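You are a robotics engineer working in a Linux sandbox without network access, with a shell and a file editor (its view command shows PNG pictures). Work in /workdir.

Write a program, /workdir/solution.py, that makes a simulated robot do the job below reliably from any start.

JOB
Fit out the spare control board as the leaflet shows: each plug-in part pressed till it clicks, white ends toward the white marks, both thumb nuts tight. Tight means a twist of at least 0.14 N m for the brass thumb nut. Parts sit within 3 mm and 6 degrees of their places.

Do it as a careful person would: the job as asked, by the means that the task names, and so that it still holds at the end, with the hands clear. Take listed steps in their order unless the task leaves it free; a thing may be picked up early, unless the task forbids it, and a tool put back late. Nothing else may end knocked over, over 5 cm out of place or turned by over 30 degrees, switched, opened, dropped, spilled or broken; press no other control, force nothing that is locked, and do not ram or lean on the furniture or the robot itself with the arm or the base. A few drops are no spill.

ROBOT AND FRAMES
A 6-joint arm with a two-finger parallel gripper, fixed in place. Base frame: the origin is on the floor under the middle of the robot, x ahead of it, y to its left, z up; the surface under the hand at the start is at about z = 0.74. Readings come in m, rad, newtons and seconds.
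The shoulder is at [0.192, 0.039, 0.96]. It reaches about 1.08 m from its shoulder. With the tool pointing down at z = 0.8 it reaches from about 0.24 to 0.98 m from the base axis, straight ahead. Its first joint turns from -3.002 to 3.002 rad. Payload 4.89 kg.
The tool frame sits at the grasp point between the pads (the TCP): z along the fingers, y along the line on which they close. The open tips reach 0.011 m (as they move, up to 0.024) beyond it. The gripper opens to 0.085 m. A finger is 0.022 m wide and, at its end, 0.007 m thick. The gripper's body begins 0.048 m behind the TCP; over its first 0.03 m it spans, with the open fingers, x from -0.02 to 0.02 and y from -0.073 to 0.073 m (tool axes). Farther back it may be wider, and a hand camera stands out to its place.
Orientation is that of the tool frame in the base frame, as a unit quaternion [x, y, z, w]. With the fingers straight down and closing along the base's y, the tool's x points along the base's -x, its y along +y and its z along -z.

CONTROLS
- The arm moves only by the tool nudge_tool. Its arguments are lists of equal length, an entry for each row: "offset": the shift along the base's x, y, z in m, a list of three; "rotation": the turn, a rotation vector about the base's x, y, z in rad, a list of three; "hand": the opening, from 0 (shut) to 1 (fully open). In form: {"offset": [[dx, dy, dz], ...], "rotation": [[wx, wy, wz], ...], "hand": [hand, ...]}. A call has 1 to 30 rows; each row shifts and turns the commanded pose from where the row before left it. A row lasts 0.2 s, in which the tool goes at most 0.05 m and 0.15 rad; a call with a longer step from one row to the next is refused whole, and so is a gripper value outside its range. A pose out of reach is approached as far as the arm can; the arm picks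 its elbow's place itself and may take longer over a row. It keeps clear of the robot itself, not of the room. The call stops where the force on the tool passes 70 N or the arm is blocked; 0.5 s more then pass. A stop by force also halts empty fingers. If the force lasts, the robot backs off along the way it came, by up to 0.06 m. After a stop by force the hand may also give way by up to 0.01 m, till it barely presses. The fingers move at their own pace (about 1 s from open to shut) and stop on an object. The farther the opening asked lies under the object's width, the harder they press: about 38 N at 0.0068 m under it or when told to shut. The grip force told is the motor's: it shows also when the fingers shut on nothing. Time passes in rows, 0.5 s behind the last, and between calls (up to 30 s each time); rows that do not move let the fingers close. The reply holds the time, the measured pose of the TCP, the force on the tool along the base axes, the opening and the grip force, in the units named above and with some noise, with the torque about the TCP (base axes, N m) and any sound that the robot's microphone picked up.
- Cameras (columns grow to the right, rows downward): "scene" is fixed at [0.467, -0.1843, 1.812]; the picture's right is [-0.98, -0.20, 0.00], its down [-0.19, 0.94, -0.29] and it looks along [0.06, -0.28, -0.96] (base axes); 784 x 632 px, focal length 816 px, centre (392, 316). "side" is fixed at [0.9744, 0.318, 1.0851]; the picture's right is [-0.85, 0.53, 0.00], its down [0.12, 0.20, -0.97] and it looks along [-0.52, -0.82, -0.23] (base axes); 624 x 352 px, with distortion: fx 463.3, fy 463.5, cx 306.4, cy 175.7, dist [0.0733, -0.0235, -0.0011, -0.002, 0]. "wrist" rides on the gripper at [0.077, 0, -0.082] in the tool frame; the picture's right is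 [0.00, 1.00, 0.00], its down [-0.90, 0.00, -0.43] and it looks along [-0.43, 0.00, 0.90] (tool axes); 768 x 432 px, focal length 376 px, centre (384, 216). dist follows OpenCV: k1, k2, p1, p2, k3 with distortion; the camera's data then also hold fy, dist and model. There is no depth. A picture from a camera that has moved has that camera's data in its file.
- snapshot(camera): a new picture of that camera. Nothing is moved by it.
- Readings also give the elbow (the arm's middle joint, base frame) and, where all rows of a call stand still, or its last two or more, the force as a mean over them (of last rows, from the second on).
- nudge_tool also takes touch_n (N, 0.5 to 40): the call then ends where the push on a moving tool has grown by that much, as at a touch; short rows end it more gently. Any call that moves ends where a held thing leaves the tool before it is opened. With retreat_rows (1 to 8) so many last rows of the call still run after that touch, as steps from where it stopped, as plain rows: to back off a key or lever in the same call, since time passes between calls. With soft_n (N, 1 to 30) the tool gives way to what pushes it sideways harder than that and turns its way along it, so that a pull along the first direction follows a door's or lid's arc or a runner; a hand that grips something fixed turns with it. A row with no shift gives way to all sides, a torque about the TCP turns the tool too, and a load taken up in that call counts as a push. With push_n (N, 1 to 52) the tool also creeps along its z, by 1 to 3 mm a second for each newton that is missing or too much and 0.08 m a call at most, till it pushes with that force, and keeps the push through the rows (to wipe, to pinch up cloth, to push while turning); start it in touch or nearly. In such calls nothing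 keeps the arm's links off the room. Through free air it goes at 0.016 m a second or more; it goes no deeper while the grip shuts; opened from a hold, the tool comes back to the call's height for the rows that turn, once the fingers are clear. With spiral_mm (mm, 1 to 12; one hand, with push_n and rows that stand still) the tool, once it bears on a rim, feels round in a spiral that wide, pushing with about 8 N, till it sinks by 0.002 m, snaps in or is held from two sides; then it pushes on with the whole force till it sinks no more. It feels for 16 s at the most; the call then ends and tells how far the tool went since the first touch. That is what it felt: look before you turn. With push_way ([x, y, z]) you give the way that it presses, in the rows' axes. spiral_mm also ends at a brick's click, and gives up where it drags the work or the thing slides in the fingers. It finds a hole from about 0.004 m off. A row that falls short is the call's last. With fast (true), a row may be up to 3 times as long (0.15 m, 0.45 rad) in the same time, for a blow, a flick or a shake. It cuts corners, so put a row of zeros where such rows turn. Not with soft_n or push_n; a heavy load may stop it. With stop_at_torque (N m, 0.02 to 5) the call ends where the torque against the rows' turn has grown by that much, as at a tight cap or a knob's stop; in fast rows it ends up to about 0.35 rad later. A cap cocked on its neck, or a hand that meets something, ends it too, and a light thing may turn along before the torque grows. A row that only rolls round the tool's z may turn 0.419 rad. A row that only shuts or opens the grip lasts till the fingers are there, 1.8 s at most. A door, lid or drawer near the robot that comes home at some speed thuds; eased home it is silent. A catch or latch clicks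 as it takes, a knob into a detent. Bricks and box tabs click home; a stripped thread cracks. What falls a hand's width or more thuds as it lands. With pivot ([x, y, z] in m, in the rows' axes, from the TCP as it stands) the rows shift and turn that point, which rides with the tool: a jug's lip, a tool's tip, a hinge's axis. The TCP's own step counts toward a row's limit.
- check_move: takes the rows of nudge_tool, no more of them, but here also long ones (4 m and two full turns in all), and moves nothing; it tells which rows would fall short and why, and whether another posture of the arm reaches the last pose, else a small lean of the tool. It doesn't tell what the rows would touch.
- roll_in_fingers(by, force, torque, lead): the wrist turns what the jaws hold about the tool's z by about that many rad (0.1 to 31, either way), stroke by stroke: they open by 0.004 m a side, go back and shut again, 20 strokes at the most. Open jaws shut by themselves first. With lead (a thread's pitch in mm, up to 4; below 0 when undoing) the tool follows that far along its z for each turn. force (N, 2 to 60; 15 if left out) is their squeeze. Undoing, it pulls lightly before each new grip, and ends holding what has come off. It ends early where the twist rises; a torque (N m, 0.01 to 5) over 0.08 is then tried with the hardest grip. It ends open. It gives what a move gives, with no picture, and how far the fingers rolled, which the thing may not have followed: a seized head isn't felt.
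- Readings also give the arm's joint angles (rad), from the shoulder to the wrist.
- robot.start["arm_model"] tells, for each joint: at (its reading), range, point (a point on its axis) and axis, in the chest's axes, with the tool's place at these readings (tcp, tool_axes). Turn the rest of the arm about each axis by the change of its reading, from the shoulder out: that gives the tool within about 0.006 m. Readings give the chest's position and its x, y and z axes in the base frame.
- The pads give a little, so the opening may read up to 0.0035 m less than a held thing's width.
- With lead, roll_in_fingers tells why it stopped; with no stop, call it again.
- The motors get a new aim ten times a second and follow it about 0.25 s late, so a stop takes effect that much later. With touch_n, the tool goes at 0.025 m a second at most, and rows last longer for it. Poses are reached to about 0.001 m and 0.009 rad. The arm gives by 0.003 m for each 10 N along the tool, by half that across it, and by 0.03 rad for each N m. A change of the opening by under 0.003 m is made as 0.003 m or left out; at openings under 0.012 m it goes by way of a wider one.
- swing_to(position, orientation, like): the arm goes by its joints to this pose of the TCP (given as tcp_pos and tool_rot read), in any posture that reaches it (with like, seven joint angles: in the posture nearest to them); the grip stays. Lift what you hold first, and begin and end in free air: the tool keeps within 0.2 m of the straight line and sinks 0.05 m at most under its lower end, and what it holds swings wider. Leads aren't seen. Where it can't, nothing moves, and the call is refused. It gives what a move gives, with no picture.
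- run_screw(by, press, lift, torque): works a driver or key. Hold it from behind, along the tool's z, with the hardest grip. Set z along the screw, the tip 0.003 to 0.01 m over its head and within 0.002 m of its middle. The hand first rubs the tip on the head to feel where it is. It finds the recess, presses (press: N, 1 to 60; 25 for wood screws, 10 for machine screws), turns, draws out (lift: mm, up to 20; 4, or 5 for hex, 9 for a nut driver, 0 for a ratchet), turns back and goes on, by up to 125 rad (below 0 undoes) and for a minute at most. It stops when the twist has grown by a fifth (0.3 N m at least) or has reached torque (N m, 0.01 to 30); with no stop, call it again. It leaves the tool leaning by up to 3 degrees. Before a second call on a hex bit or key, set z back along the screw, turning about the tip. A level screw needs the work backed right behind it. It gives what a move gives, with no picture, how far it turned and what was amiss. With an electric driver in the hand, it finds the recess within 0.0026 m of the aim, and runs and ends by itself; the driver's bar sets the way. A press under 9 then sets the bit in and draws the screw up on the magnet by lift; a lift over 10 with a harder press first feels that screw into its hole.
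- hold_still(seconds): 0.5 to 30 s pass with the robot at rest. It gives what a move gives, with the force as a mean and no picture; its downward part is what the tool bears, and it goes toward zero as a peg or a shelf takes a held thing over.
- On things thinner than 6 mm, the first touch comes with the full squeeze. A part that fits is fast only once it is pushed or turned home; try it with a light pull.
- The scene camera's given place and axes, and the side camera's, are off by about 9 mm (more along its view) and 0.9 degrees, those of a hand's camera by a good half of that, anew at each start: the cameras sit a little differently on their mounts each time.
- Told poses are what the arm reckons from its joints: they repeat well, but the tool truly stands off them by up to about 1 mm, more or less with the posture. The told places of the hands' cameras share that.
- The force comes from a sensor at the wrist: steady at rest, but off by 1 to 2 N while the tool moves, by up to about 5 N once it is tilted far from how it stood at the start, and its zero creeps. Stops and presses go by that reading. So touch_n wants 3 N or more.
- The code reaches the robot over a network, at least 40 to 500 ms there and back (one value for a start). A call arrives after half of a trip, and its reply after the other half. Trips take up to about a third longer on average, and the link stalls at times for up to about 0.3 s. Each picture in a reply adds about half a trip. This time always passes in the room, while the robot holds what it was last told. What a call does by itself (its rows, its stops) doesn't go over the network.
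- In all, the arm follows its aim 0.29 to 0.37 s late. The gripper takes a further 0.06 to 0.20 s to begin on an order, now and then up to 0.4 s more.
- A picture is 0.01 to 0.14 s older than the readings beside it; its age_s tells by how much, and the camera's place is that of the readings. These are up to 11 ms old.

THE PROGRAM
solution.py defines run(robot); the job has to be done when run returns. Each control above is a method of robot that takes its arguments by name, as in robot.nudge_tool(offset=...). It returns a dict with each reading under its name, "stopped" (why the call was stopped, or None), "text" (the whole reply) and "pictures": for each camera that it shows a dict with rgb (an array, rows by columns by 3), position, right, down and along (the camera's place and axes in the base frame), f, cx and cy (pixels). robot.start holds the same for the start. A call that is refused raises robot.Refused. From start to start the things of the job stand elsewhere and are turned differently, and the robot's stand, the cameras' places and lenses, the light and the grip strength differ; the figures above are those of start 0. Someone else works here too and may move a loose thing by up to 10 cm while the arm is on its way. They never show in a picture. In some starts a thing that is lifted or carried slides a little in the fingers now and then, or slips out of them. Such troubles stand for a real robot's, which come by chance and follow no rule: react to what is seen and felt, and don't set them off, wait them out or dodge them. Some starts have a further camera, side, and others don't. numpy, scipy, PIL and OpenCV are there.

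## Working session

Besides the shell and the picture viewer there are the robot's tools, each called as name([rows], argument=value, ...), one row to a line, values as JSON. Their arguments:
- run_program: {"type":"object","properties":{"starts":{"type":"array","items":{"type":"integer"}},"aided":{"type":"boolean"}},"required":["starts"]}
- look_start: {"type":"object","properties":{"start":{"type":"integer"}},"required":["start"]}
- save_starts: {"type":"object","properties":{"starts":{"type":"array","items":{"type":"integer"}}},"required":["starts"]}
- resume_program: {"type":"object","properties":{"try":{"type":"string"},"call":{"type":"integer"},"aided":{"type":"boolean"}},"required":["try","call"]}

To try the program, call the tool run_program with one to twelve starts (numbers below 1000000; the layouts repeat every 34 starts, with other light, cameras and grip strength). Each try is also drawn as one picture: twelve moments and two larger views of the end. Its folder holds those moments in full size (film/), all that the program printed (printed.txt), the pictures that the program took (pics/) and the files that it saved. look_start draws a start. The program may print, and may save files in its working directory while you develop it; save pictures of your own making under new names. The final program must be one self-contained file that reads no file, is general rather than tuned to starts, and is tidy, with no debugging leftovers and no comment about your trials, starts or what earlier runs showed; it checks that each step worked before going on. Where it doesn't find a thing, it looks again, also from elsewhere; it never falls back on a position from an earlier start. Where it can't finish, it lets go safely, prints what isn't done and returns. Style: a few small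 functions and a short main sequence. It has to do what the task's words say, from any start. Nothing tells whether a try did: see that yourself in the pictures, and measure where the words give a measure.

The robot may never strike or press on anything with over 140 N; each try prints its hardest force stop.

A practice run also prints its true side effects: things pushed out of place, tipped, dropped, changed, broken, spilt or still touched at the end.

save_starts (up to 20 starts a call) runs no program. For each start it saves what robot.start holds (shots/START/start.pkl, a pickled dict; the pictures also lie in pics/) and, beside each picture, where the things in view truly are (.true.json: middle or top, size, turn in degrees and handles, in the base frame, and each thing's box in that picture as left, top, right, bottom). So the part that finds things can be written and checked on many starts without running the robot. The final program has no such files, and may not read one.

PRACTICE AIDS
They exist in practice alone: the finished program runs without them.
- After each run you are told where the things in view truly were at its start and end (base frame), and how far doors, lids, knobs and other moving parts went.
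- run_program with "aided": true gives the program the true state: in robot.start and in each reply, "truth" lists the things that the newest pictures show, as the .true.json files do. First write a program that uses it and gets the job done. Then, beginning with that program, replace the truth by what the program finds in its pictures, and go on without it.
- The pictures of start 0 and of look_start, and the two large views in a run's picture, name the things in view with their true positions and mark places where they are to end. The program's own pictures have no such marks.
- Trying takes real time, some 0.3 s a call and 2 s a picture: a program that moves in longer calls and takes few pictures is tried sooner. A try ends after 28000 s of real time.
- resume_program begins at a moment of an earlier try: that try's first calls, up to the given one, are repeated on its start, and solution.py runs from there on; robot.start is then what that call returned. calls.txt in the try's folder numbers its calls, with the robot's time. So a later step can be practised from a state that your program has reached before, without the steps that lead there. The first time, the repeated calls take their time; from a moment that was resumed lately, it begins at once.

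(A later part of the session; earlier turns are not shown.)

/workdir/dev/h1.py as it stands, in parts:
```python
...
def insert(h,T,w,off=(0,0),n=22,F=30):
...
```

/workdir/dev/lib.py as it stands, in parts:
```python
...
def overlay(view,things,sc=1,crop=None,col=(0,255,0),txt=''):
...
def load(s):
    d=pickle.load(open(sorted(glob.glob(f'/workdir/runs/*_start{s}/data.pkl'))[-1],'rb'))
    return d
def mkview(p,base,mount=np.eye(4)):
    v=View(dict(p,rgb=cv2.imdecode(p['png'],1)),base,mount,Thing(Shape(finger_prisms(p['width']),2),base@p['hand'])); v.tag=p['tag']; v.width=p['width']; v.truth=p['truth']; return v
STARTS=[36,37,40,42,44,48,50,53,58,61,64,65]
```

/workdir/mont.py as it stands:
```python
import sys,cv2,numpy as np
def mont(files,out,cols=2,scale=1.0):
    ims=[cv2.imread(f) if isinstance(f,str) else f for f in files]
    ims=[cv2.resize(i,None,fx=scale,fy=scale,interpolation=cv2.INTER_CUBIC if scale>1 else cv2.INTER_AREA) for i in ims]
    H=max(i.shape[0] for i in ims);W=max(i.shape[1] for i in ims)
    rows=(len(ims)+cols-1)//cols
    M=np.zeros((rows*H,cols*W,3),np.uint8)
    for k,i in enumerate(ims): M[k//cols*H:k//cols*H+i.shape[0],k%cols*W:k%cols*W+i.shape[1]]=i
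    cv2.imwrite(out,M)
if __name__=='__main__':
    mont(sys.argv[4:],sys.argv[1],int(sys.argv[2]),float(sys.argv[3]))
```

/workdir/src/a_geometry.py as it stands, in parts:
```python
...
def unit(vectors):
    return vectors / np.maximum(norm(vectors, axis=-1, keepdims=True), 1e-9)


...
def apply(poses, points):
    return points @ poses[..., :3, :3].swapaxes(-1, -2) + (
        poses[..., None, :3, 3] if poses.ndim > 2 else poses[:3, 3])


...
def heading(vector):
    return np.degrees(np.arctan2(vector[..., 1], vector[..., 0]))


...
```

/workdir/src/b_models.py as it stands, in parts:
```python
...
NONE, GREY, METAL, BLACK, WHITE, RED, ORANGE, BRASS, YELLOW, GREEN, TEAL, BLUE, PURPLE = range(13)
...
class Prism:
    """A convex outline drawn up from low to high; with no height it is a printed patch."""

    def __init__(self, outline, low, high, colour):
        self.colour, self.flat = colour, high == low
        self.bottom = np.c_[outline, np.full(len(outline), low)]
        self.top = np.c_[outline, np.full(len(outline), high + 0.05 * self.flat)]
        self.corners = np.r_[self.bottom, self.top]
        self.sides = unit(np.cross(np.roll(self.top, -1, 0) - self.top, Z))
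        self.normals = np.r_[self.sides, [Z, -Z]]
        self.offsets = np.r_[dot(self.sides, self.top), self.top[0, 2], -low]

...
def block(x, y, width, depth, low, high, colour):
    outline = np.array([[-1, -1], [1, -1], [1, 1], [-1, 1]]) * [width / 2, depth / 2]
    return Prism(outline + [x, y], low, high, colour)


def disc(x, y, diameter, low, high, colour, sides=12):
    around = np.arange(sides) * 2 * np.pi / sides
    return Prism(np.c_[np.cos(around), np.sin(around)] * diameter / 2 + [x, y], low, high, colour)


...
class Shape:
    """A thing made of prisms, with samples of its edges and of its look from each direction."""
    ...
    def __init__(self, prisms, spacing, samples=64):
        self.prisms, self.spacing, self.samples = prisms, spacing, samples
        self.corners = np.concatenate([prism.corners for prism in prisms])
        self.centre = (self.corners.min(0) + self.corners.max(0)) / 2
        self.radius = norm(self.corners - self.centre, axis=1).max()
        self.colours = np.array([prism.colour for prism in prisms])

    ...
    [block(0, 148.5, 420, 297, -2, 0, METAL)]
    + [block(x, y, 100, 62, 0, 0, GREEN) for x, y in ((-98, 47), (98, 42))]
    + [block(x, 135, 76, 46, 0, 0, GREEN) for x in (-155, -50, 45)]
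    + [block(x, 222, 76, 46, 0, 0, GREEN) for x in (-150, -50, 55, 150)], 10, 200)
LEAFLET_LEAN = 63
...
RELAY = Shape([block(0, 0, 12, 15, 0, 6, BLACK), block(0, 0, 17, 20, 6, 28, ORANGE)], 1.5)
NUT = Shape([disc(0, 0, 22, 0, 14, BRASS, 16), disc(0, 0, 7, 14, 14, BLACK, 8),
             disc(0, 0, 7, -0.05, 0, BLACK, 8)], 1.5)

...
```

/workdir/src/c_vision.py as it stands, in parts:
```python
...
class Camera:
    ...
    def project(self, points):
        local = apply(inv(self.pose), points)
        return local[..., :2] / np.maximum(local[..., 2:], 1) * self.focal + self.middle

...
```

```bash
cd /workdir; cat dev/lib.py dev/collect.py; cat solution.py
```

```text
import glob,sys,pickle,json,time
sys.path.insert(0,'/workdir')
from mont import mont
for _f in sorted(glob.glob('/workdir/src/?_*.py')): exec(compile(open(_f).read(),_f,'exec'))
np.set_printoptions(precision=2,suppress=True,linewidth=170)
def overlay(view,things,sc=1,crop=None,col=(0,255,0),txt=''):
    im=cv2.resize(view.rgb[...,::-1],None,fx=sc,fy=sc,interpolation=cv2.INTER_CUBIC)
    for t in things:
        p=t.shape.edges_seen(apply(inv(t.pose),view.pose[:3,3]))[0]
        for q in view.project(apply(t.pose,p)):
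            if abs(q).max()<5000: cv2.circle(im,tuple(map(int,np.round((q+.5)*sc-.5))),0,col,1)
    if crop is not None: im=cv2.getRectSubPix(im,(int(crop[1]*sc),)*2,tuple(map(float,np.clip(view.project(crop[0]),0,view.size)*sc)))
    if txt: cv2.putText(im,txt,(3,13),0,.45,(0,255,255),1)
    return im
def start(s): return pickle.load(open(f'/workdir/shots/{s}/start.pkl','rb'))
def load(s):
    d=pickle.load(open(sorted(glob.glob(f'/workdir/runs/*_start{s}/data.pkl'))[-1],'rb'))
    return d
def mkview(p,base,mount=np.eye(4)):
    v=View(dict(p,rgb=cv2.imdecode(p['png'],1)),base,mount,Thing(Shape(finger_prisms(p['width']),2),base@p['hand'])); v.tag=p['tag']; v.width=p['width']; v.truth=p['truth']; return v
STARTS=[36,37,40,42,44,48,50,53,58,61,64,65]
from lib import *
import cv2
def run(robot):
    t0=time.time(); arm=Arm(robot); shots=[]
    v=View(robot.start['pictures']['scene'],arm.base)
    board,sc=find_flat(BOARD,[v],scatter(spots_of(v,(GREEN,TEAL),30)))
    arm.base=inv(board.pose)@arm.base; arm.aim=arm.pose; board.pose=np.eye(4)
    ground=Ground([board,Thing(Shape([block(0,148,900,297,-2,0,NONE)],10),shift(y=140)@spin(X,63)),Thing(Shape([block(0,0,1400,1000,0,30,NONE),block(500,130,300,300,0,80,NONE)],10),np.eye(4))])
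    truth={}
    def look():
        r=robot.snapshot(camera='wrist'); p=dict(r['pictures']['wrist']); p['png']=cv2.imencode('.png',p.pop('rgb'))[1]
        shots.append(dict(p,tag=tag,hand=inv(arm.base)@arm.pose,width=arm.width))
        tr=r['truth']; tr=tr['things'] if isinstance(tr,dict) else tr
        for t in tr: truth[(t['name'],tuple(t['centre']))]=t
        shots[-1]['truth']=tr
        return View(r['pictures']['wrist'],arm.base)
    arm.look=look
    tag='cal'
    r0=heading(-apply(arm.base,arm.shoulder))
    for yaw,pitch,dist,op in ((0,25,260,85),(90,25,230,85),(180,25,260,85),(-90,25,230,85),(-90,55,200,40),(0,0,200,40),(90,55,200,20),(180,45,200,20)):
        hands,ways=viewpoints(arm,ground,np.array([0,0,30.]),dist-18,[pitch])
        if not len(hands): print('no view',yaw,pitch); continue
        arm.opening=op; H=hands[angle_between(hands,hand_down(90+yaw,pitch)).argmin()]
        if not arm.travel(H,ground): print('stop',arm.reply['text'][-200:])
        look()
    arm.opening=85; tag='survey'
    for x,y in ((-270,110),(-270,-170),(0,-200),(280,-170),(280,110),(0,120)):
        look_at(arm,ground,np.array([x,y,35.]),270)
    tr=robot.snapshot(camera='scene')['truth']; tr=tr['things'] if isinstance(tr,dict) else tr
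    for t in tr: truth[(t['name'],tuple(t['centre']))]=t
    ground=Ground([board,Thing(Shape([block(0,148,600,297,-2,0,NONE)],10),shift(y=150)@spin(X,63)),Thing(Shape([block(500,130,240,240,0,80,NONE)],10),np.eye(4))]+
       [Thing(Shape([block(0,0,*np.multiply(t['size'][:2],1000),0,t['foot_top_z'][1]*1000-740,NONE)],10),arm.base@shift(t['centre'][0]*1000,t['centre'][1]*1000,740)@spin(Z,t['yaw'])) for t in truth.values() if 'hood' in t['name'] or 'holder' in t['name']])
    parts=[t for t in truth.values() if max(t.get('size',[1]))<0.06]
    parts.sort(key=lambda t:heading(apply(arm.base,np.multiply(t['centre'],1000))))
    seen={}
    for t in parts:
        usual={'step':96,'proc':0,'oran':90,'bras':0}.get(t['name'][:4],87); k=t['name'][:4] if 'fuse' not in t['name'] else 'fuse'
        c=apply(arm.base,np.multiply(t['centre'],1000))
        odd=t['tilt']!=usual or t['foot_top_z'][0]>0.7415
        near=ground.under(c,22)>1
        if not odd and not near and seen.get(k,0)>=1: continue
        seen[k]=seen.get(k,0)+1
        tag=(t['name'],tuple(t['centre'])); c=c+Z*6; vs=[look_at(arm,ground,c,150)]
        for i in range(2): vs.append(look_at(arm,ground,c,150,vs[1:],33))
    pickle.dump(dict(shots=shots,base=arm.base,truth=list(truth.values()),lens=arm.lens),open('data.pkl','wb'))
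    print(len(shots),len(parts),'real',round(time.time()-t0))
import sys; sys.path.insert(0,'/workdir/dev')
from collect import *
```

View /workdir/start0/pics/000_scene.png

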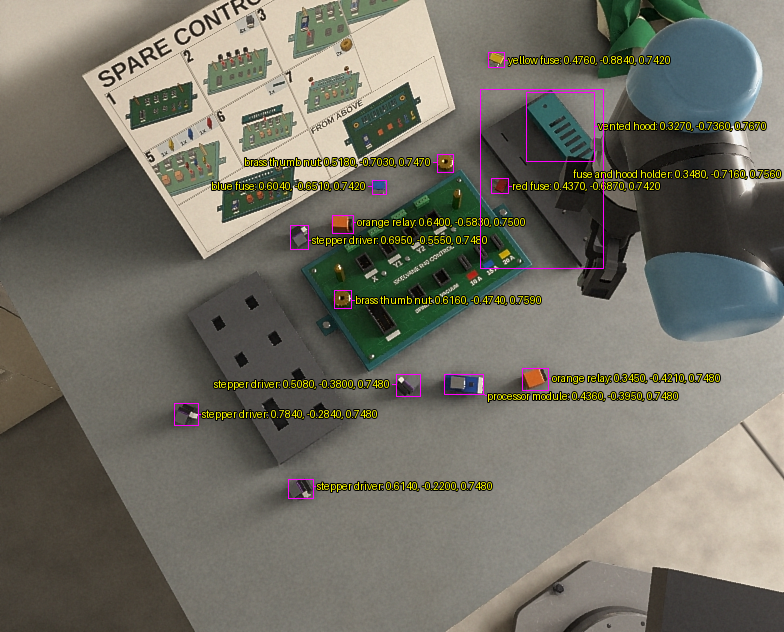

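```bash
cd /workdir; cat dev/t4.py dev/t5.py; cat mont.py; python3 - <<'E'
import sys; sys.path.insert(0,'dev')
from lib import *
d=load(48)
print([ (p['tag'] if isinstance(p['tag'],str) else p['tag'][0][:10]) for p in d['shots']])
for t in d['truth']: print(t)
E
ls runs | tail -20; du -sh runs shots
```

```text
from lib import *
C=pickle.load(open('cal.pkl','rb')); out={}
for s in STARTS:
    t0=time.time(); d=load(s); base,mount,_=C[s]; V=[mkview(p,base,mount) for p in d['shots'] if p['tag']=='survey']
    board=Thing(BOARD,np.eye(4)); F=find_fixtures(V,board); out[s]=[t.pose for t,_ in F]
    print(s,round(time.time()-t0,1),end=' ')
    for (t,sc),n in zip(F,('control board leaflet','module holder','vented hood','fuse and hood holder')):
        q=refine(t,V,FLAT); tr=[x for x in d['truth'] if x['name']==n]; P=inv(base)@t.pose
        if n[0]=='c': P=P@spin(X,-63)@shift(y=96.5)
        print('|',n[:3],round(sc,2),round(q,2),(P[:2,3]-np.multiply(tr[0]['centre'][:2],1000)).round(1) if tr else '', round((heading(P[:3,0])-tr[0]['yaw']+90)%180-90,1) if tr else '',end=' ')
    print()
    if s==37: mont([overlay(v,[t for t,_ in F]) for v in V],'../tmp/a.png',3,0.82)
pickle.dump(out,open('fix.pkl','wb'))
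from lib import *
from rect import grid
C=pickle.load(open('cal.pkl','rb')); T=[]
for lean_ in (62,63.5,65):
  R=[]
  for s in STARTS:
    d=load(s); base,mount,_=C[s]; tr=[x for x in d['truth'] if x['name']=='control board leaflet']
    if not tr: continue
    L=base@shift(*np.multiply(tr[0]['centre'][:2],1000),740)@spin(Z,tr[0]['yaw'])@shift(y=-95)@spin(X,lean_)
    g=np.stack(np.meshgrid(np.arange(-230,230,.75),np.arange(310,-20,-.75)),-1); P=apply(L,np.concatenate([g,0*g[...,:1]],-1))
    for p in d['shots'][:14]:
        v=mkview(p,base,mount); uv=np.float32(v.project(P)); im=cv2.remap(v.rgb[...,::-1].copy(),uv,None,cv2.INTER_LINEAR).astype(np.float16)
        m=cv2.remap(np.uint8(np.isinf(v.hand_depth)),uv,None,cv2.INTER_NEAREST); im[(m==0)|(v.depth(P)<30)]=np.nan
        if np.isfinite(im).mean()>.15: R.append(im)
  T.append(grid(np.nan_to_num(np.nanmean(np.array(R,np.float32),0)).astype(np.uint8),-230,230,-20,310,1/.75,g=50))
mont(T,'../tmp/a.png',3)
import sys,cv2,numpy as np
def mont(files,out,cols=2,scale=1.0):
    ims=[cv2.imread(f) if isinstance(f,str) else f for f in files]
    ims=[cv2.resize(i,None,fx=scale,fy=scale,interpolation=cv2.INTER_CUBIC if scale>1 else cv2.INTER_AREA) for i in ims]
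    H=max(i.shape[0] for i in ims);W=max(i.shape[1] for i in ims)
    rows=(len(ims)+cols-1)//cols
    M=np.zeros((rows*H,cols*W,3),np.uint8)
    for k,i in enumerate(ims): M[k//cols*H:k//cols*H+i.shape[0],k%cols*W:k%cols*W+i.shape[1]]=i
    cv2.imwrite(out,M)
if __name__=='__main__':
    mont(sys.argv[4:],sys.argv[1],int(sys.argv[2]),float(sys.argv[3]))
['cal', 'cal', 'cal', 'cal', 'cal', 'cal', 'cal', 'cal', 'survey', 'survey', 'survey', 'survey', 'survey', 'survey', 'processor ', 'processor ', 'processor ', 'stepper dr', 'stepper dr', 'stepper dr', 'orange rel', 'orange rel', 'orange rel', 'blue fuse', 'blue fuse', 'blue fuse', 'brass thum', 'brass thum', 'brass thum', 'brass thum', 'brass thum', 'brass thum', 'yellow fus', 'yellow fus', 'yellow fus', 'stepper dr', 'stepper dr', 'stepper dr']
{'name': 'vented hood', 'centre': [0.428, 0.389, 0.767], 'size': [0.216, 0.044, 0.013], 'yaw': 22.0, 'tilt': 0, 'foot_top_z': [0.761, 0.774]}
{'name': 'stepper driver', 'centre': [0.226, 0.951, 0.748], 'size': [0.017, 0.023, 0.026], 'yaw': 32.0, 'tilt': 96, 'foot_top_z': [0.739, 0.758]}
{'name': 'stepper driver', 'centre': [0.274, 0.816, 0.748], 'size': [0.017, 0.023, 0.026], 'yaw': 178.0, 'tilt': 96, 'foot_top_z': [0.739, 0.758]}
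{'name': 'stepper driver', 'centre': [0.208, 0.837, 0.748], 'size': [0.017, 0.023, 0.026], 'yaw': 103.0, 'tilt': 96, 'foot_top_z': [0.739, 0.758]}
{'name': 'stepper driver', 'centre': [0.152, 0.627, 0.748], 'size': [0.017, 0.023, 0.026], 'yaw': -118.0, 'tilt': 96, 'foot_top_z': [0.739, 0.758]}
{'name': 'processor module', 'centre': [-0.038, 0.931, 0.748], 'size': [0.021, 0.049, 0.016], 'yaw': 54.0, 'tilt': 0, 'foot_top_z': [0.74, 0.756]}
{'name': 'orange relay', 'centre': [0.072, 0.581, 0.748], 'size': [0.017, 0.02, 0.028], 'yaw': -21.0, 'tilt': 90, 'foot_top_z': [0.74, 0.757]}
{'name': 'orange relay', 'centre': [0.034, 0.928, 0.748], 'size': [0.017, 0.02, 0.028], 'yaw': 120.0, 'tilt': 90, 'foot_top_z': [0.74, 0.757]}
{'name': 'red fuse', 'centre': [0.207, 0.498, 0.742], 'size': [0.005, 0.019, 0.019], 'yaw': -46.0, 'tilt': 87, 'foot_top_z': [0.739, 0.745]}
{'name': 'blue fuse', 'centre': [0.173, 0.574, 0.742], 'size': [0.005, 0.019, 0.019], 'yaw': -25.0, 'tilt': 87, 'foot_top_z': [0.739, 0.745]}
{'name': 'yellow fuse', 'centre': [0.315, 0.739, 0.751], 'size': [0.005, 0.019, 0.019], 'yaw': 45.0, 'tilt': 121, 'foot_top_z': [0.74, 0.762]}
{'name': 'brass thumb nut', 'centre': [0.303, 0.616, 0.759], 'size': [0.022, 0.022, 0.014], 'yaw': -84.0, 'tilt': 0, 'foot_top_z': [0.752, 0.766]}
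{'name': 'brass thumb nut', 'centre': [0.394, 0.582, 0.747], 'size': [0.022, 0.022, 0.014], 'yaw': -168.0, 'tilt': 180, 'foot_top_z': [0.74, 0.754]}
{'name': 'control board leaflet', 'centre': [0.468, 0.828, 0.873], 'size': [0.42, 0.193, 0.265], 'yaw': -46.0, 'tilt': 0, 'foot_top_z': [0.74, 1.005]}
{'name': 'module holder', 'centre': [0.086, 0.836, 0.747], 'size': [0.11, 0.24, 0.014], 'yaw': -45.0, 'tilt': 0, 'foot_top_z': [0.74, 0.754]}
{'name': 'fuse and hood holder', 'centre': [0.417, 0.416, 0.756], 'size': [0.125, 0.24, 0.032], 'yaw': -68.0, 'tilt': 0, 'foot_top_z': [0.74, 0.772]}
{'name': 'light switch rocker', 'centre': [0.377, 1.084, 1.193], 'handles': [[0.378, 1.085, 1.173]], 'moves': 'turns', 'axis': [0.71, -0.71, 0.0], 'pivot': [0.378, 1.085, 1.193], 'now': 7.0, 'shut_open': [-7.0, 7.0]}
{'name': 'bar towel', 'centre': [0.711, 0.411, 0.76], 'corners': [[0.653, 0.302, 0.743], [0.812, 0.353, 0.759], [0.775, 0.48, 0.761], [0.6, 0.465, 0.741]], 'top_z': 0.813, 'own_corners': [[0.6, 0.465, 0.741], [0.712, 0.469, 0.741], [0.769, 0.343, 0.741], [0.653, 0.302, 0.743]], 'lies_open': 0.27}
004_start1
005_start4
006_start4
007_start4
008_start4
009_start4
010_start48
011_start1
012_start36
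012_start37
012_start40
012_start42
012_start44
012_start48
012_start50
012_start53
012_start58
012_start61
012_start64
012_start65
735M	runs
151M	shots
```

```bash
cd /workdir/dev; cat > t6.py <<'E'
from lib import *
C=pickle.load(open('cal.pkl','rb')); T={}
for s in STARTS:
    d=load(s); base,mount,_=C[s]
    for p in d['shots']:
        if isinstance(p['tag'],str): continue
        v=mkview(p,base,mount); c=apply(base,np.multiply(p['tag'][1],1000))
        k=p['tag'][0]; k='fuse' if 'fuse' in k else k[:4]
        T.setdefault(k,[]).append(overlay(v,[],1.2,(c,110 if k!='proc' else 150),txt=str(s)))
for k,l in T.items(): print(k,len(l)//3); mont(l,f'../tmp/c_{k}.png',12 if k!='proc' else 9)
E
python3 t6.py
```

```text
proc 12
bras 19
fuse 24
step 29
oran 17
```

View /workdir/tmp/c_step.png

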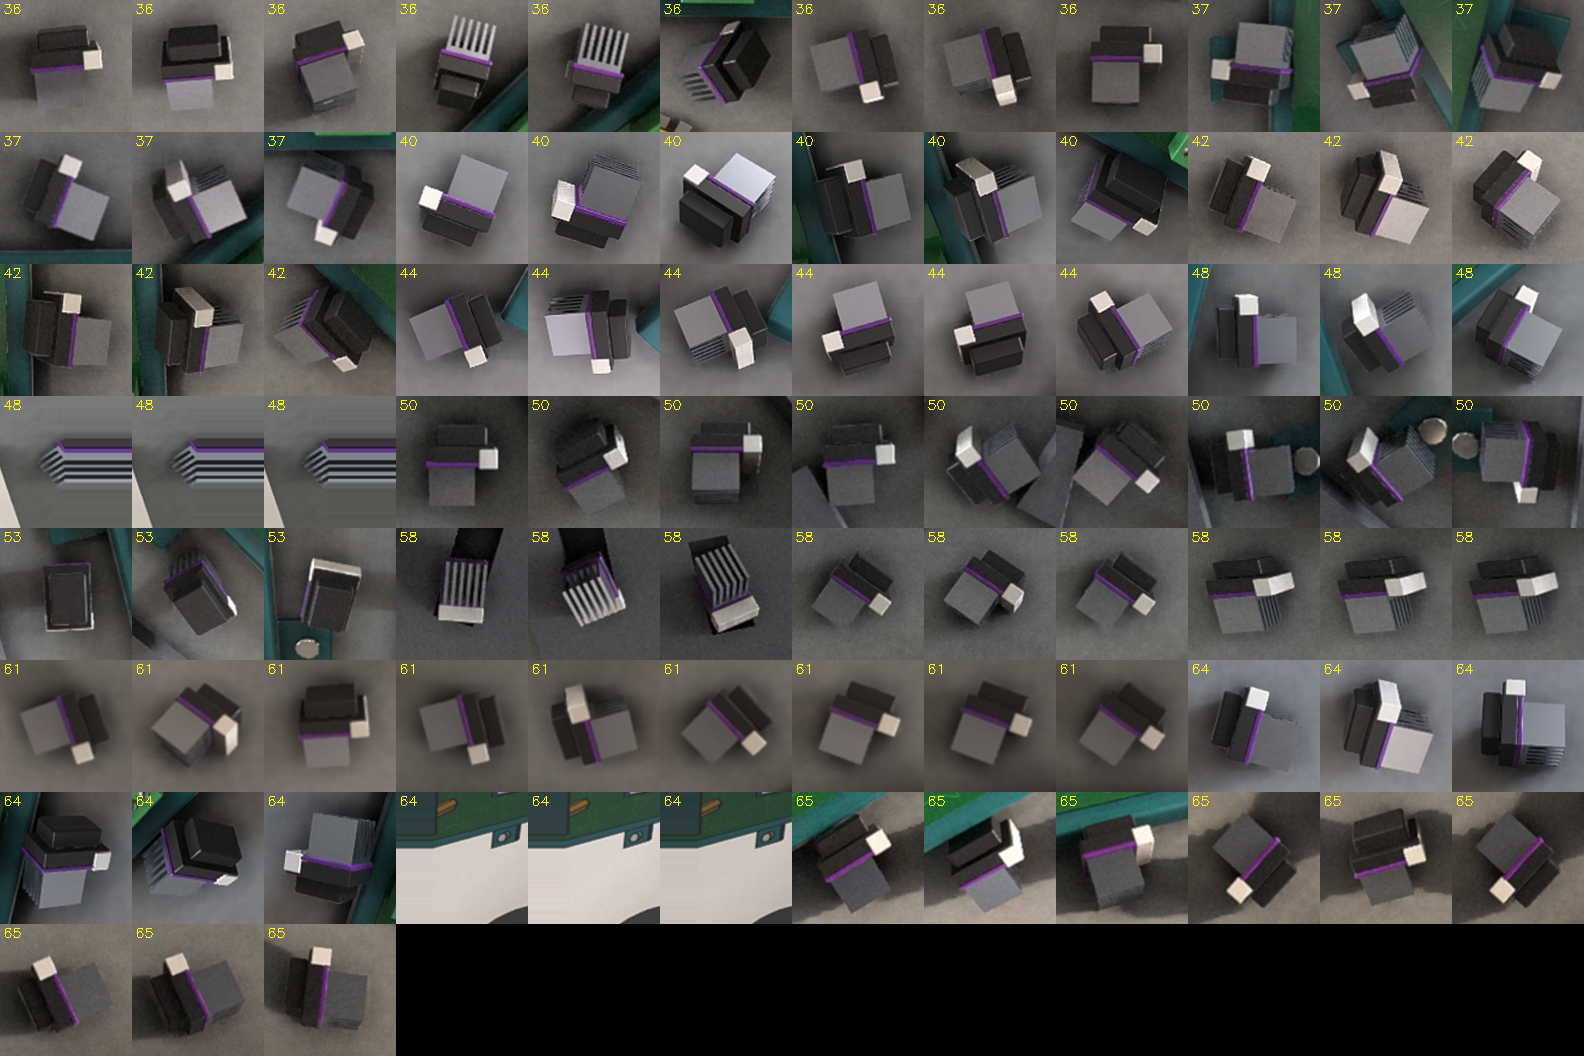

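View /workdir/tmp/c_fuse.png

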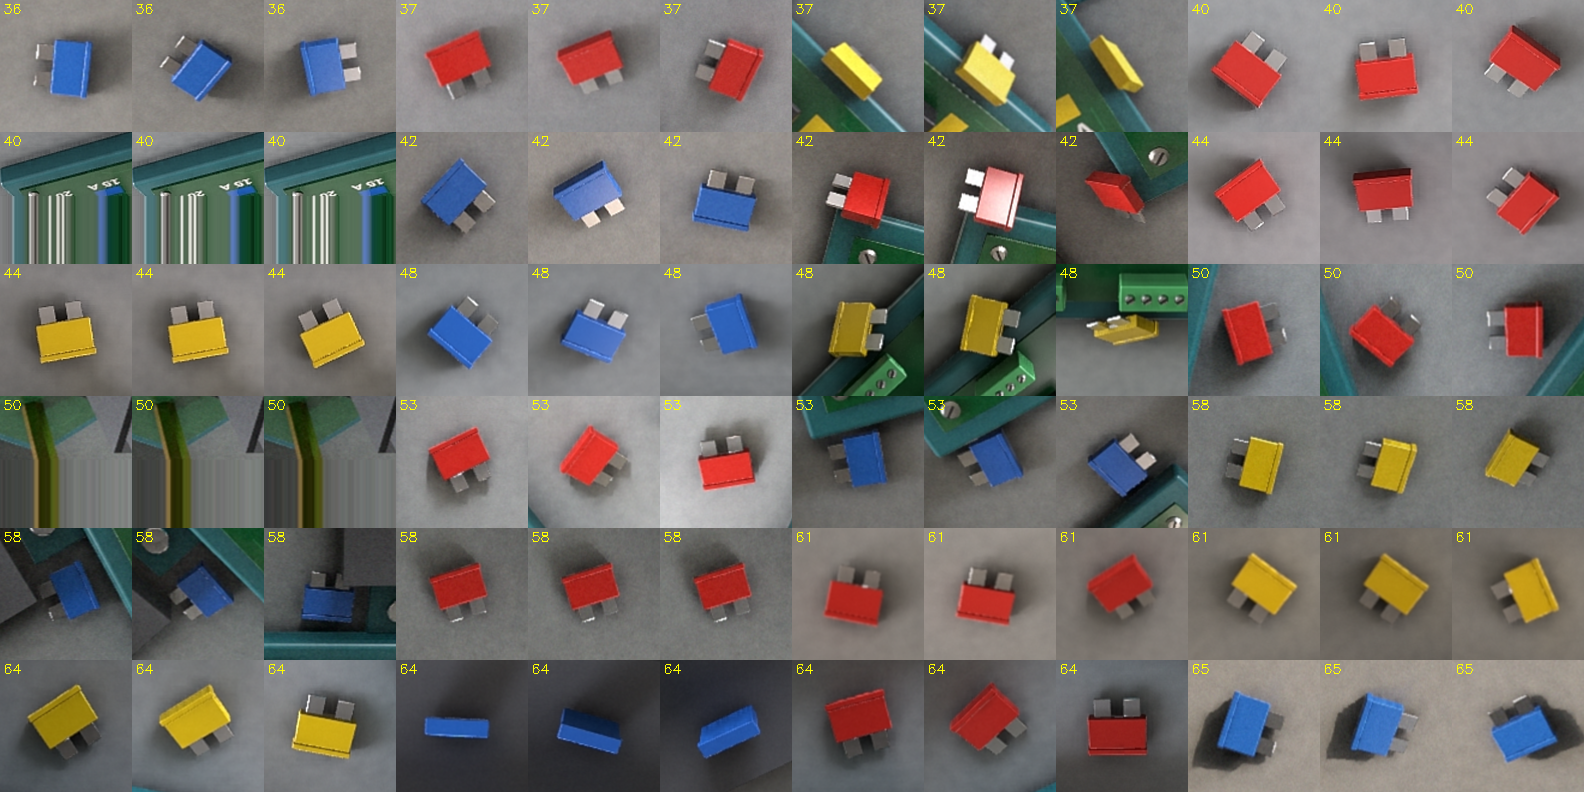

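View /workdir/tmp/c_bras.png

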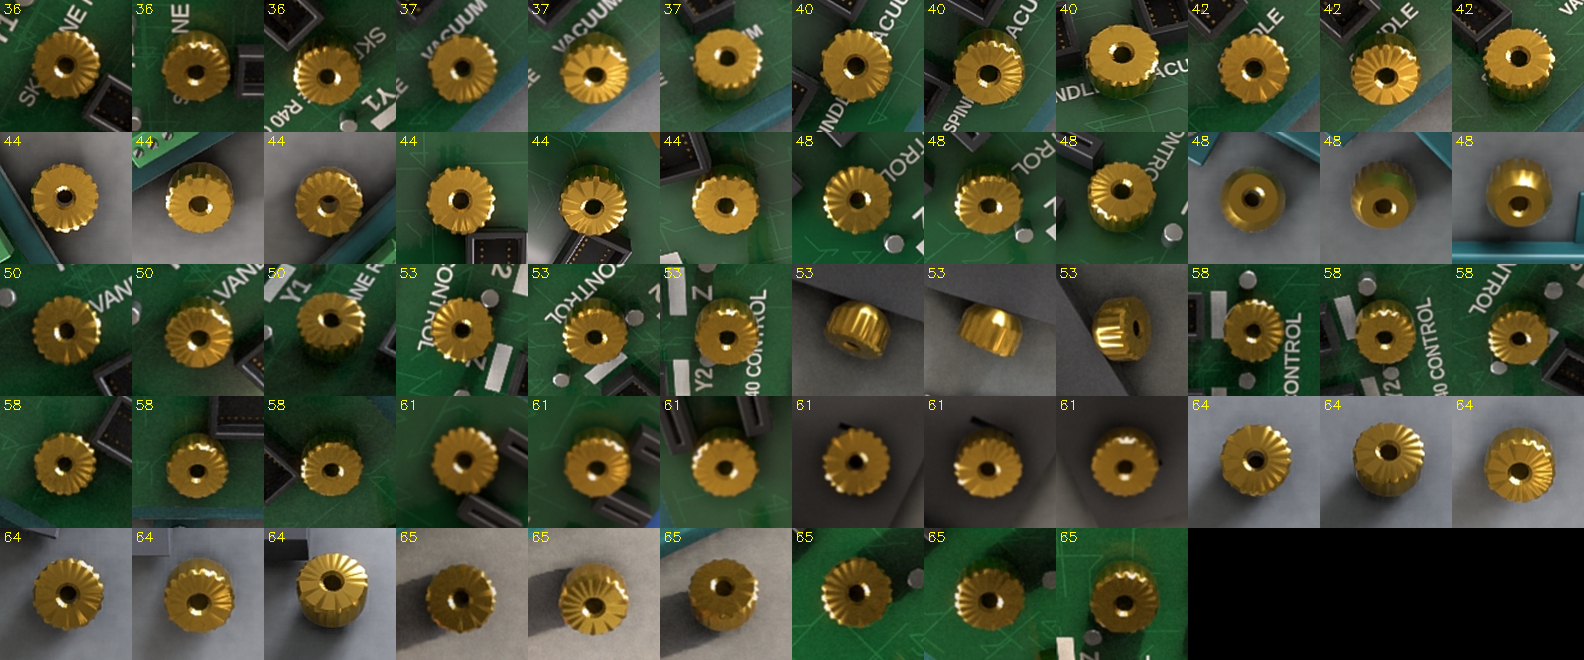

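```bash
cd /workdir/dev; cat > t7.py <<'E'
from lib import *
C=pickle.load(open('cal.pkl','rb')); T=[]
for s,i in ((48,1),(53,1),(64,1),(44,0)):
    d=load(s); base,mount,_=C[s]
    P=[p for p in d['shots'] if not isinstance(p['tag'],str) and p['tag'][0][:4]=='bras'][3*i:3*i+3]
    for p in P:
        v=mkview(p,base,mount); c=apply(base,np.multiply(p['tag'][1],1000))
        T.append(overlay(v,[],3,(c,84),txt=str(s)))
mont(T,'../tmp/a.png',6)
E
python3 t7.py
```

```text
(no output)
```

View /workdir/tmp/a.png

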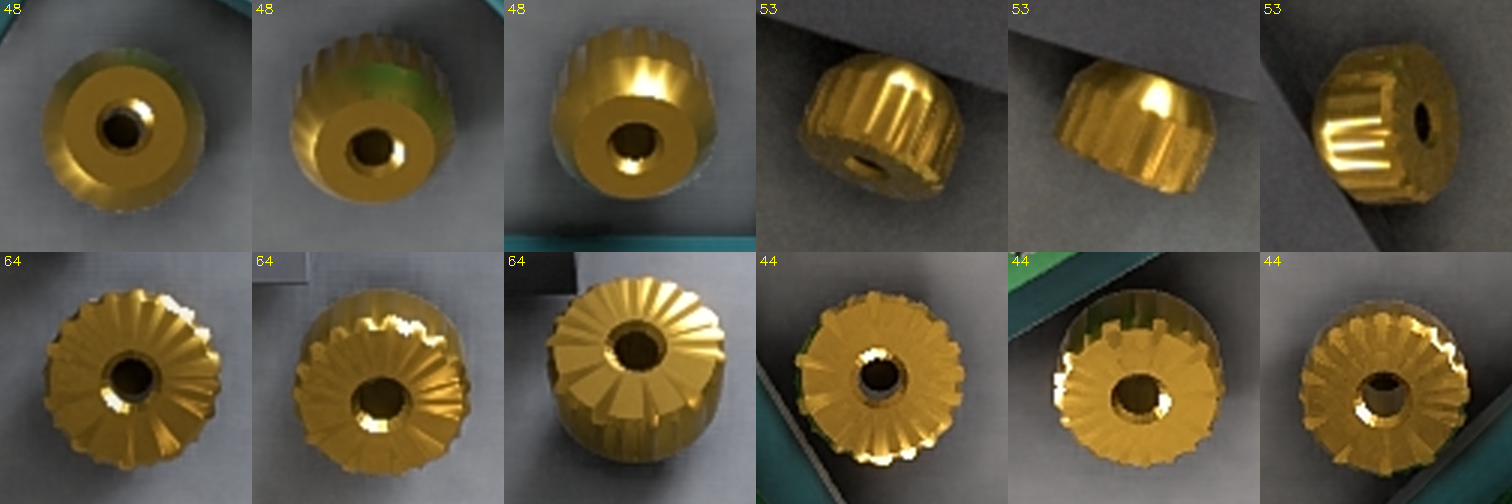

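View /workdir/tmp/c_oran.png

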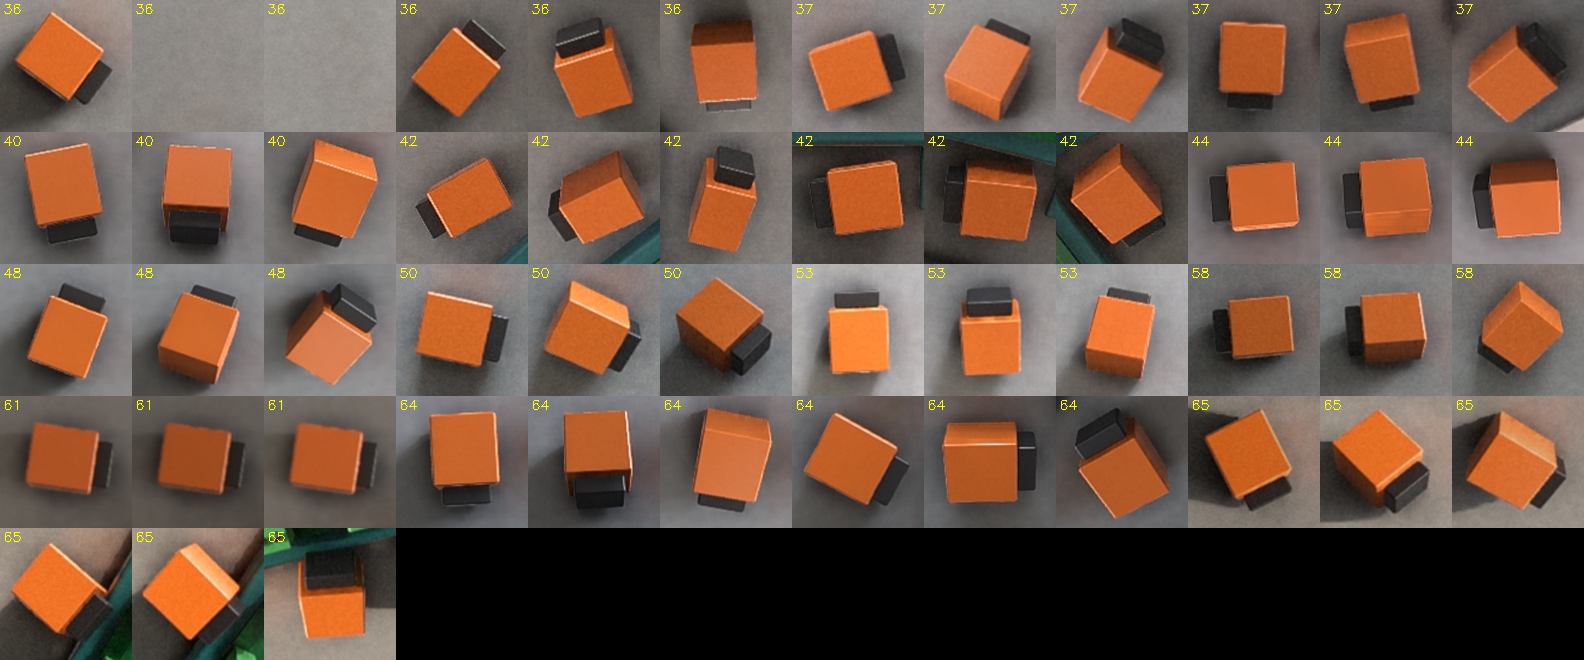

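View /workdir/tmp/c_proc.png

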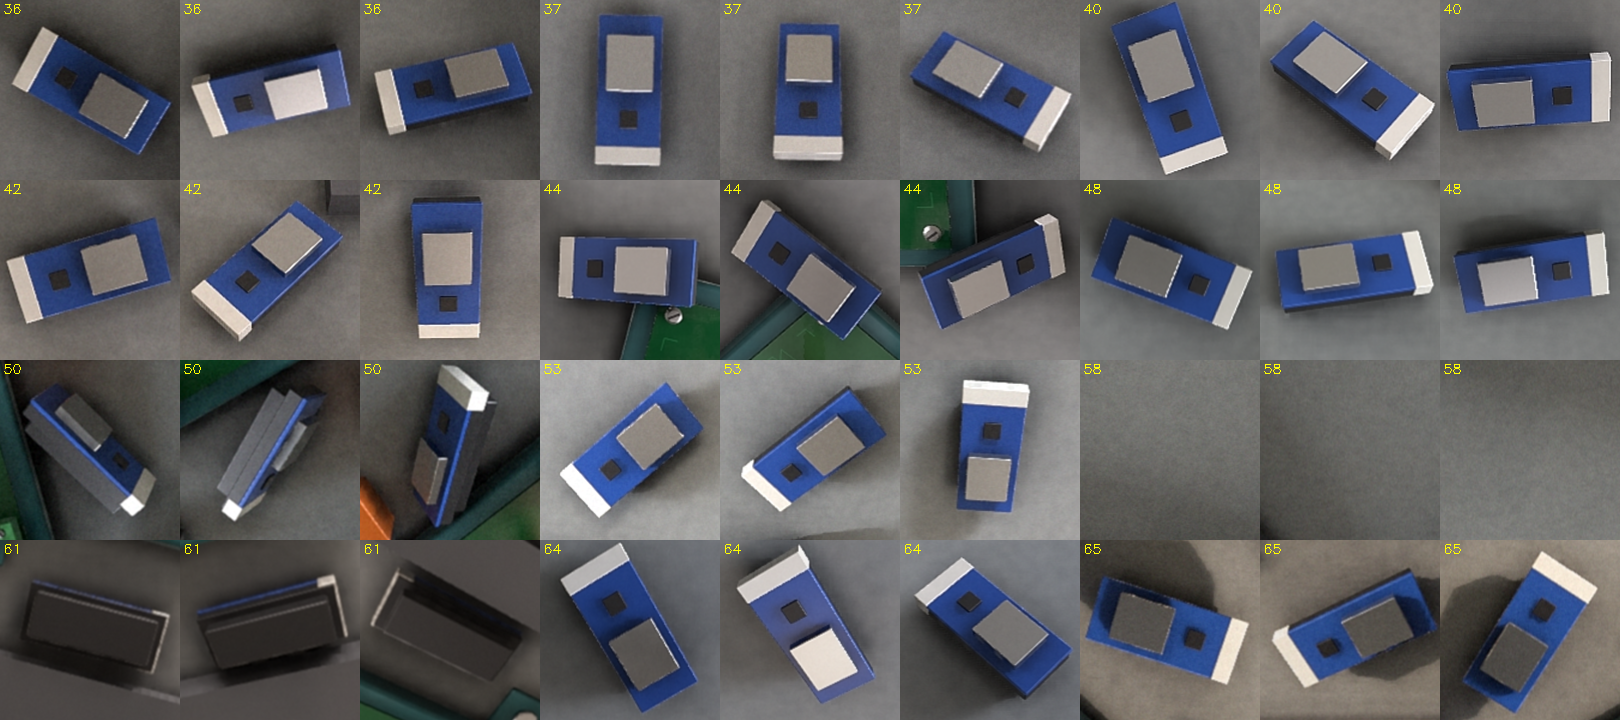

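```bash
cd /workdir; python3 - <<'E'
import re
p='src/b_models.py'; s=open(p).read()
s=s.replace('''    def __init__(self, outline, low, high, colour):
        self.colour, self.flat = colour, high == low
        self.bottom = np.c_[outline, np.full(len(outline), low)]
''','''    def __init__(self, outline, low, high, colour, taper=1.0):
        self.colour, self.flat = colour, high == low
        self.bottom = np.c_[outline * taper, np.full(len(outline), low)]
''')
s=s.replace("self.sides = unit(np.cross(np.roll(self.top, -1, 0) - self.top, Z))","self.sides = unit(np.cross(np.roll(self.top, -1, 0) - self.top, self.top - self.bottom))")
s=s.replace('''def disc(x, y, diameter, low, high, colour, sides=12):
    around = np.arange(sides) * 2 * np.pi / sides
    return Prism(np.c_[np.cos(around), np.sin(around)] * diameter / 2 + [x, y], low, high, colour)''','''def disc(x, y, diameter, low, high, colour, sides=12, taper=1.0):
    around = np.arange(sides) * 2 * np.pi / sides
    return Prism(np.c_[np.cos(around), np.sin(around)] * diameter / 2 + [x, y], low, high, colour, taper)''')
s=s.replace('''    + [block(x, y, 100, 62, 0, 0, GREEN) for x, y in ((-98, 47), (98, 42))]
    + [block(x, 135, 76, 46, 0, 0, GREEN) for x in (-155, -50, 45)]
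''','''    + [block(100, 47, 106, 71, 0, 0, GREEN),
       Prism(np.array([[-162, 37], [-62, 12], [-39, 62], [-134, 83]]), 0, 0, GREEN)]
    + [block(x, 128, 76, 46, 0, 0, GREEN) for x in (-158, -52, 47)]
''')
s=s.replace('''NUT = Shape([disc(0, 0, 22, 0, 14, BRASS, 16), disc(0, 0, 7, 14, 14, BLACK, 8),
             disc(0, 0, 7, -0.05, 0, BLACK, 8)], 1.5)''','''NUT = Shape([disc(0, 0, 22, 4.5, 14, BRASS, 16), disc(0, 0, 22, 0, 4.5, BRASS, 16, 0.7),
             disc(0, 0, 6.5, 14, 14, BLACK, 8), disc(0, 0, 6.5, -0.05, 0, BLACK, 8)], 1.5)''')
open(p,'w').write(s)
E
cd dev; cat > t8.py <<'E'
from lib import *
C=pickle.load(open('cal.pkl','rb')); F=pickle.load(open('fix.pkl','rb')); out=[]
for s in STARTS:
    d=load(s); base,mount,_=C[s]
    P=[p for p in d['shots'] if not isinstance(p['tag'],str)]
    for i in range(0,len(P),3):
        tag=P[i]['tag']; t=[x for x in d['truth'] if x['name']==tag[0] and tuple(x['centre'])==tag[1]][0]
        c=apply(base,np.multiply(tag[1],1000)); v=mkview(P[i+1],base,mount)
        if norm(v.project(c)-v.middle)>150: continue
        if (s,tag[0][:4]) in ((58,'proc'),) or (s==36 and tag[0][:4]=='oran' and not any(o[0]==-36 for o in out)): out.append((-s,)); continue
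        out.append((s,tag[0],c,t['tilt'],t['yaw']+heading(base[:3,0]),[dict(p,truth=None) for p in P[i:i+3]],base,mount,F[s]))
out=[o for o in out if len(o)>1]
pickle.dump(out,open('parts.pkl','wb')); print(len(out))
# colour statistics
for s,n,c,tilt,yaw,P,base,mount,fx in out:
    if n[:4] in('step',): continue
    r=[]
    for p in P:
        v=mkview(p,base,mount); u=v.project(c).astype(int); h,vv,l=(a[u[1]-22:u[1]+22,u[0]-22:u[0]+22] for a in v.tones)
        m=(vv>.8)&((h<75)|(h>195))
        if m.sum()>30: r.append(np.percentile((h[m]+60)%360-60,[10,50,90]))
    if r: print(n[:4],s,np.mean(r,0).round(0),end='; ')
E
python3 t8.py | fold -w 220
```

```text
94
proc 36 [222. 224. 227.]; bras 36 [39. 40. 45.]; blue 36 [217. 218. 220.]; oran 36 [21. 22. 22.]; oran 37 [20. 21. 22.]; red  37 [2. 2. 3.]; bras 37 [40. 41. 48.]; yell 37 [45. 52. 57.]; oran 37 [21. 22. 22.]; proc 37 [2
23. 224. 226.]; proc 40 [223. 224. 225.]; oran 40 [21. 21. 22.]; bras 40 [39. 40. 48.]; red  40 [2. 2. 3.]; proc 42 [223. 225. 227.]; bras 42 [39. 41. 48.]; blue 42 [219. 220. 221.]; oran 42 [20. 22. 22.]; red  42 [-1.  
1.  3.]; oran 42 [21. 22. 22.]; oran 44 [21. 21. 22.]; red  44 [2. 2. 3.]; bras 44 [39. 40. 42.]; yell 44 [47. 48. 48.]; proc 44 [224. 225. 226.]; bras 44 [40. 41. 46.]; proc 48 [223. 224. 226.]; oran 48 [21. 21. 22.]; b
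lue 48 [218. 218. 220.]; bras 48 [40. 40. 47.]; bras 48 [39. 40. 50.]; yell 48 [45. 46. 47.]; bras 50 [38. 39. 45.]; oran 50 [21. 22. 24.]; red  50 [2. 3. 3.]; proc 50 [222. 224. 226.]; proc 53 [222. 223. 225.]; oran 53 
[22. 23. 24.]; red  53 [2. 3. 3.]; bras 53 [39. 40. 49.]; bras 53 [40. 41. 44.]; blue 53 [219. 220. 221.]; oran 58 [20. 22. 22.]; yell 58 [46. 48. 49.]; blue 58 [217. 219. 221.]; bras 58 [39. 40. 49.]; red  58 [1. 2. 3.]
; bras 58 [39. 40. 48.]; red  61 [2. 3. 3.]; bras 61 [39. 40. 47.]; bras 61 [39. 40. 41.]; yell 61 [46. 48. 49.]; oran 61 [21. 21. 21.]; proc 64 [224. 225. 227.]; oran 64 [20. 21. 22.]; bras 64 [38. 39. 41.]; bras 64 [38
. 39. 41.]; yell 64 [47. 49. 49.]; blue 64 [216. 217. 219.]; red  64 [2. 3. 3.]; oran 64 [22. 22. 23.]; oran 65 [23. 24. 25.]; bras 65 [40. 42. 44.]; blue 65 [215. 216. 218.]; bras 65 [41. 42. 49.]; oran 65 [22. 24. 25.]
; proc 65 [221. 222. 224.]; 
```

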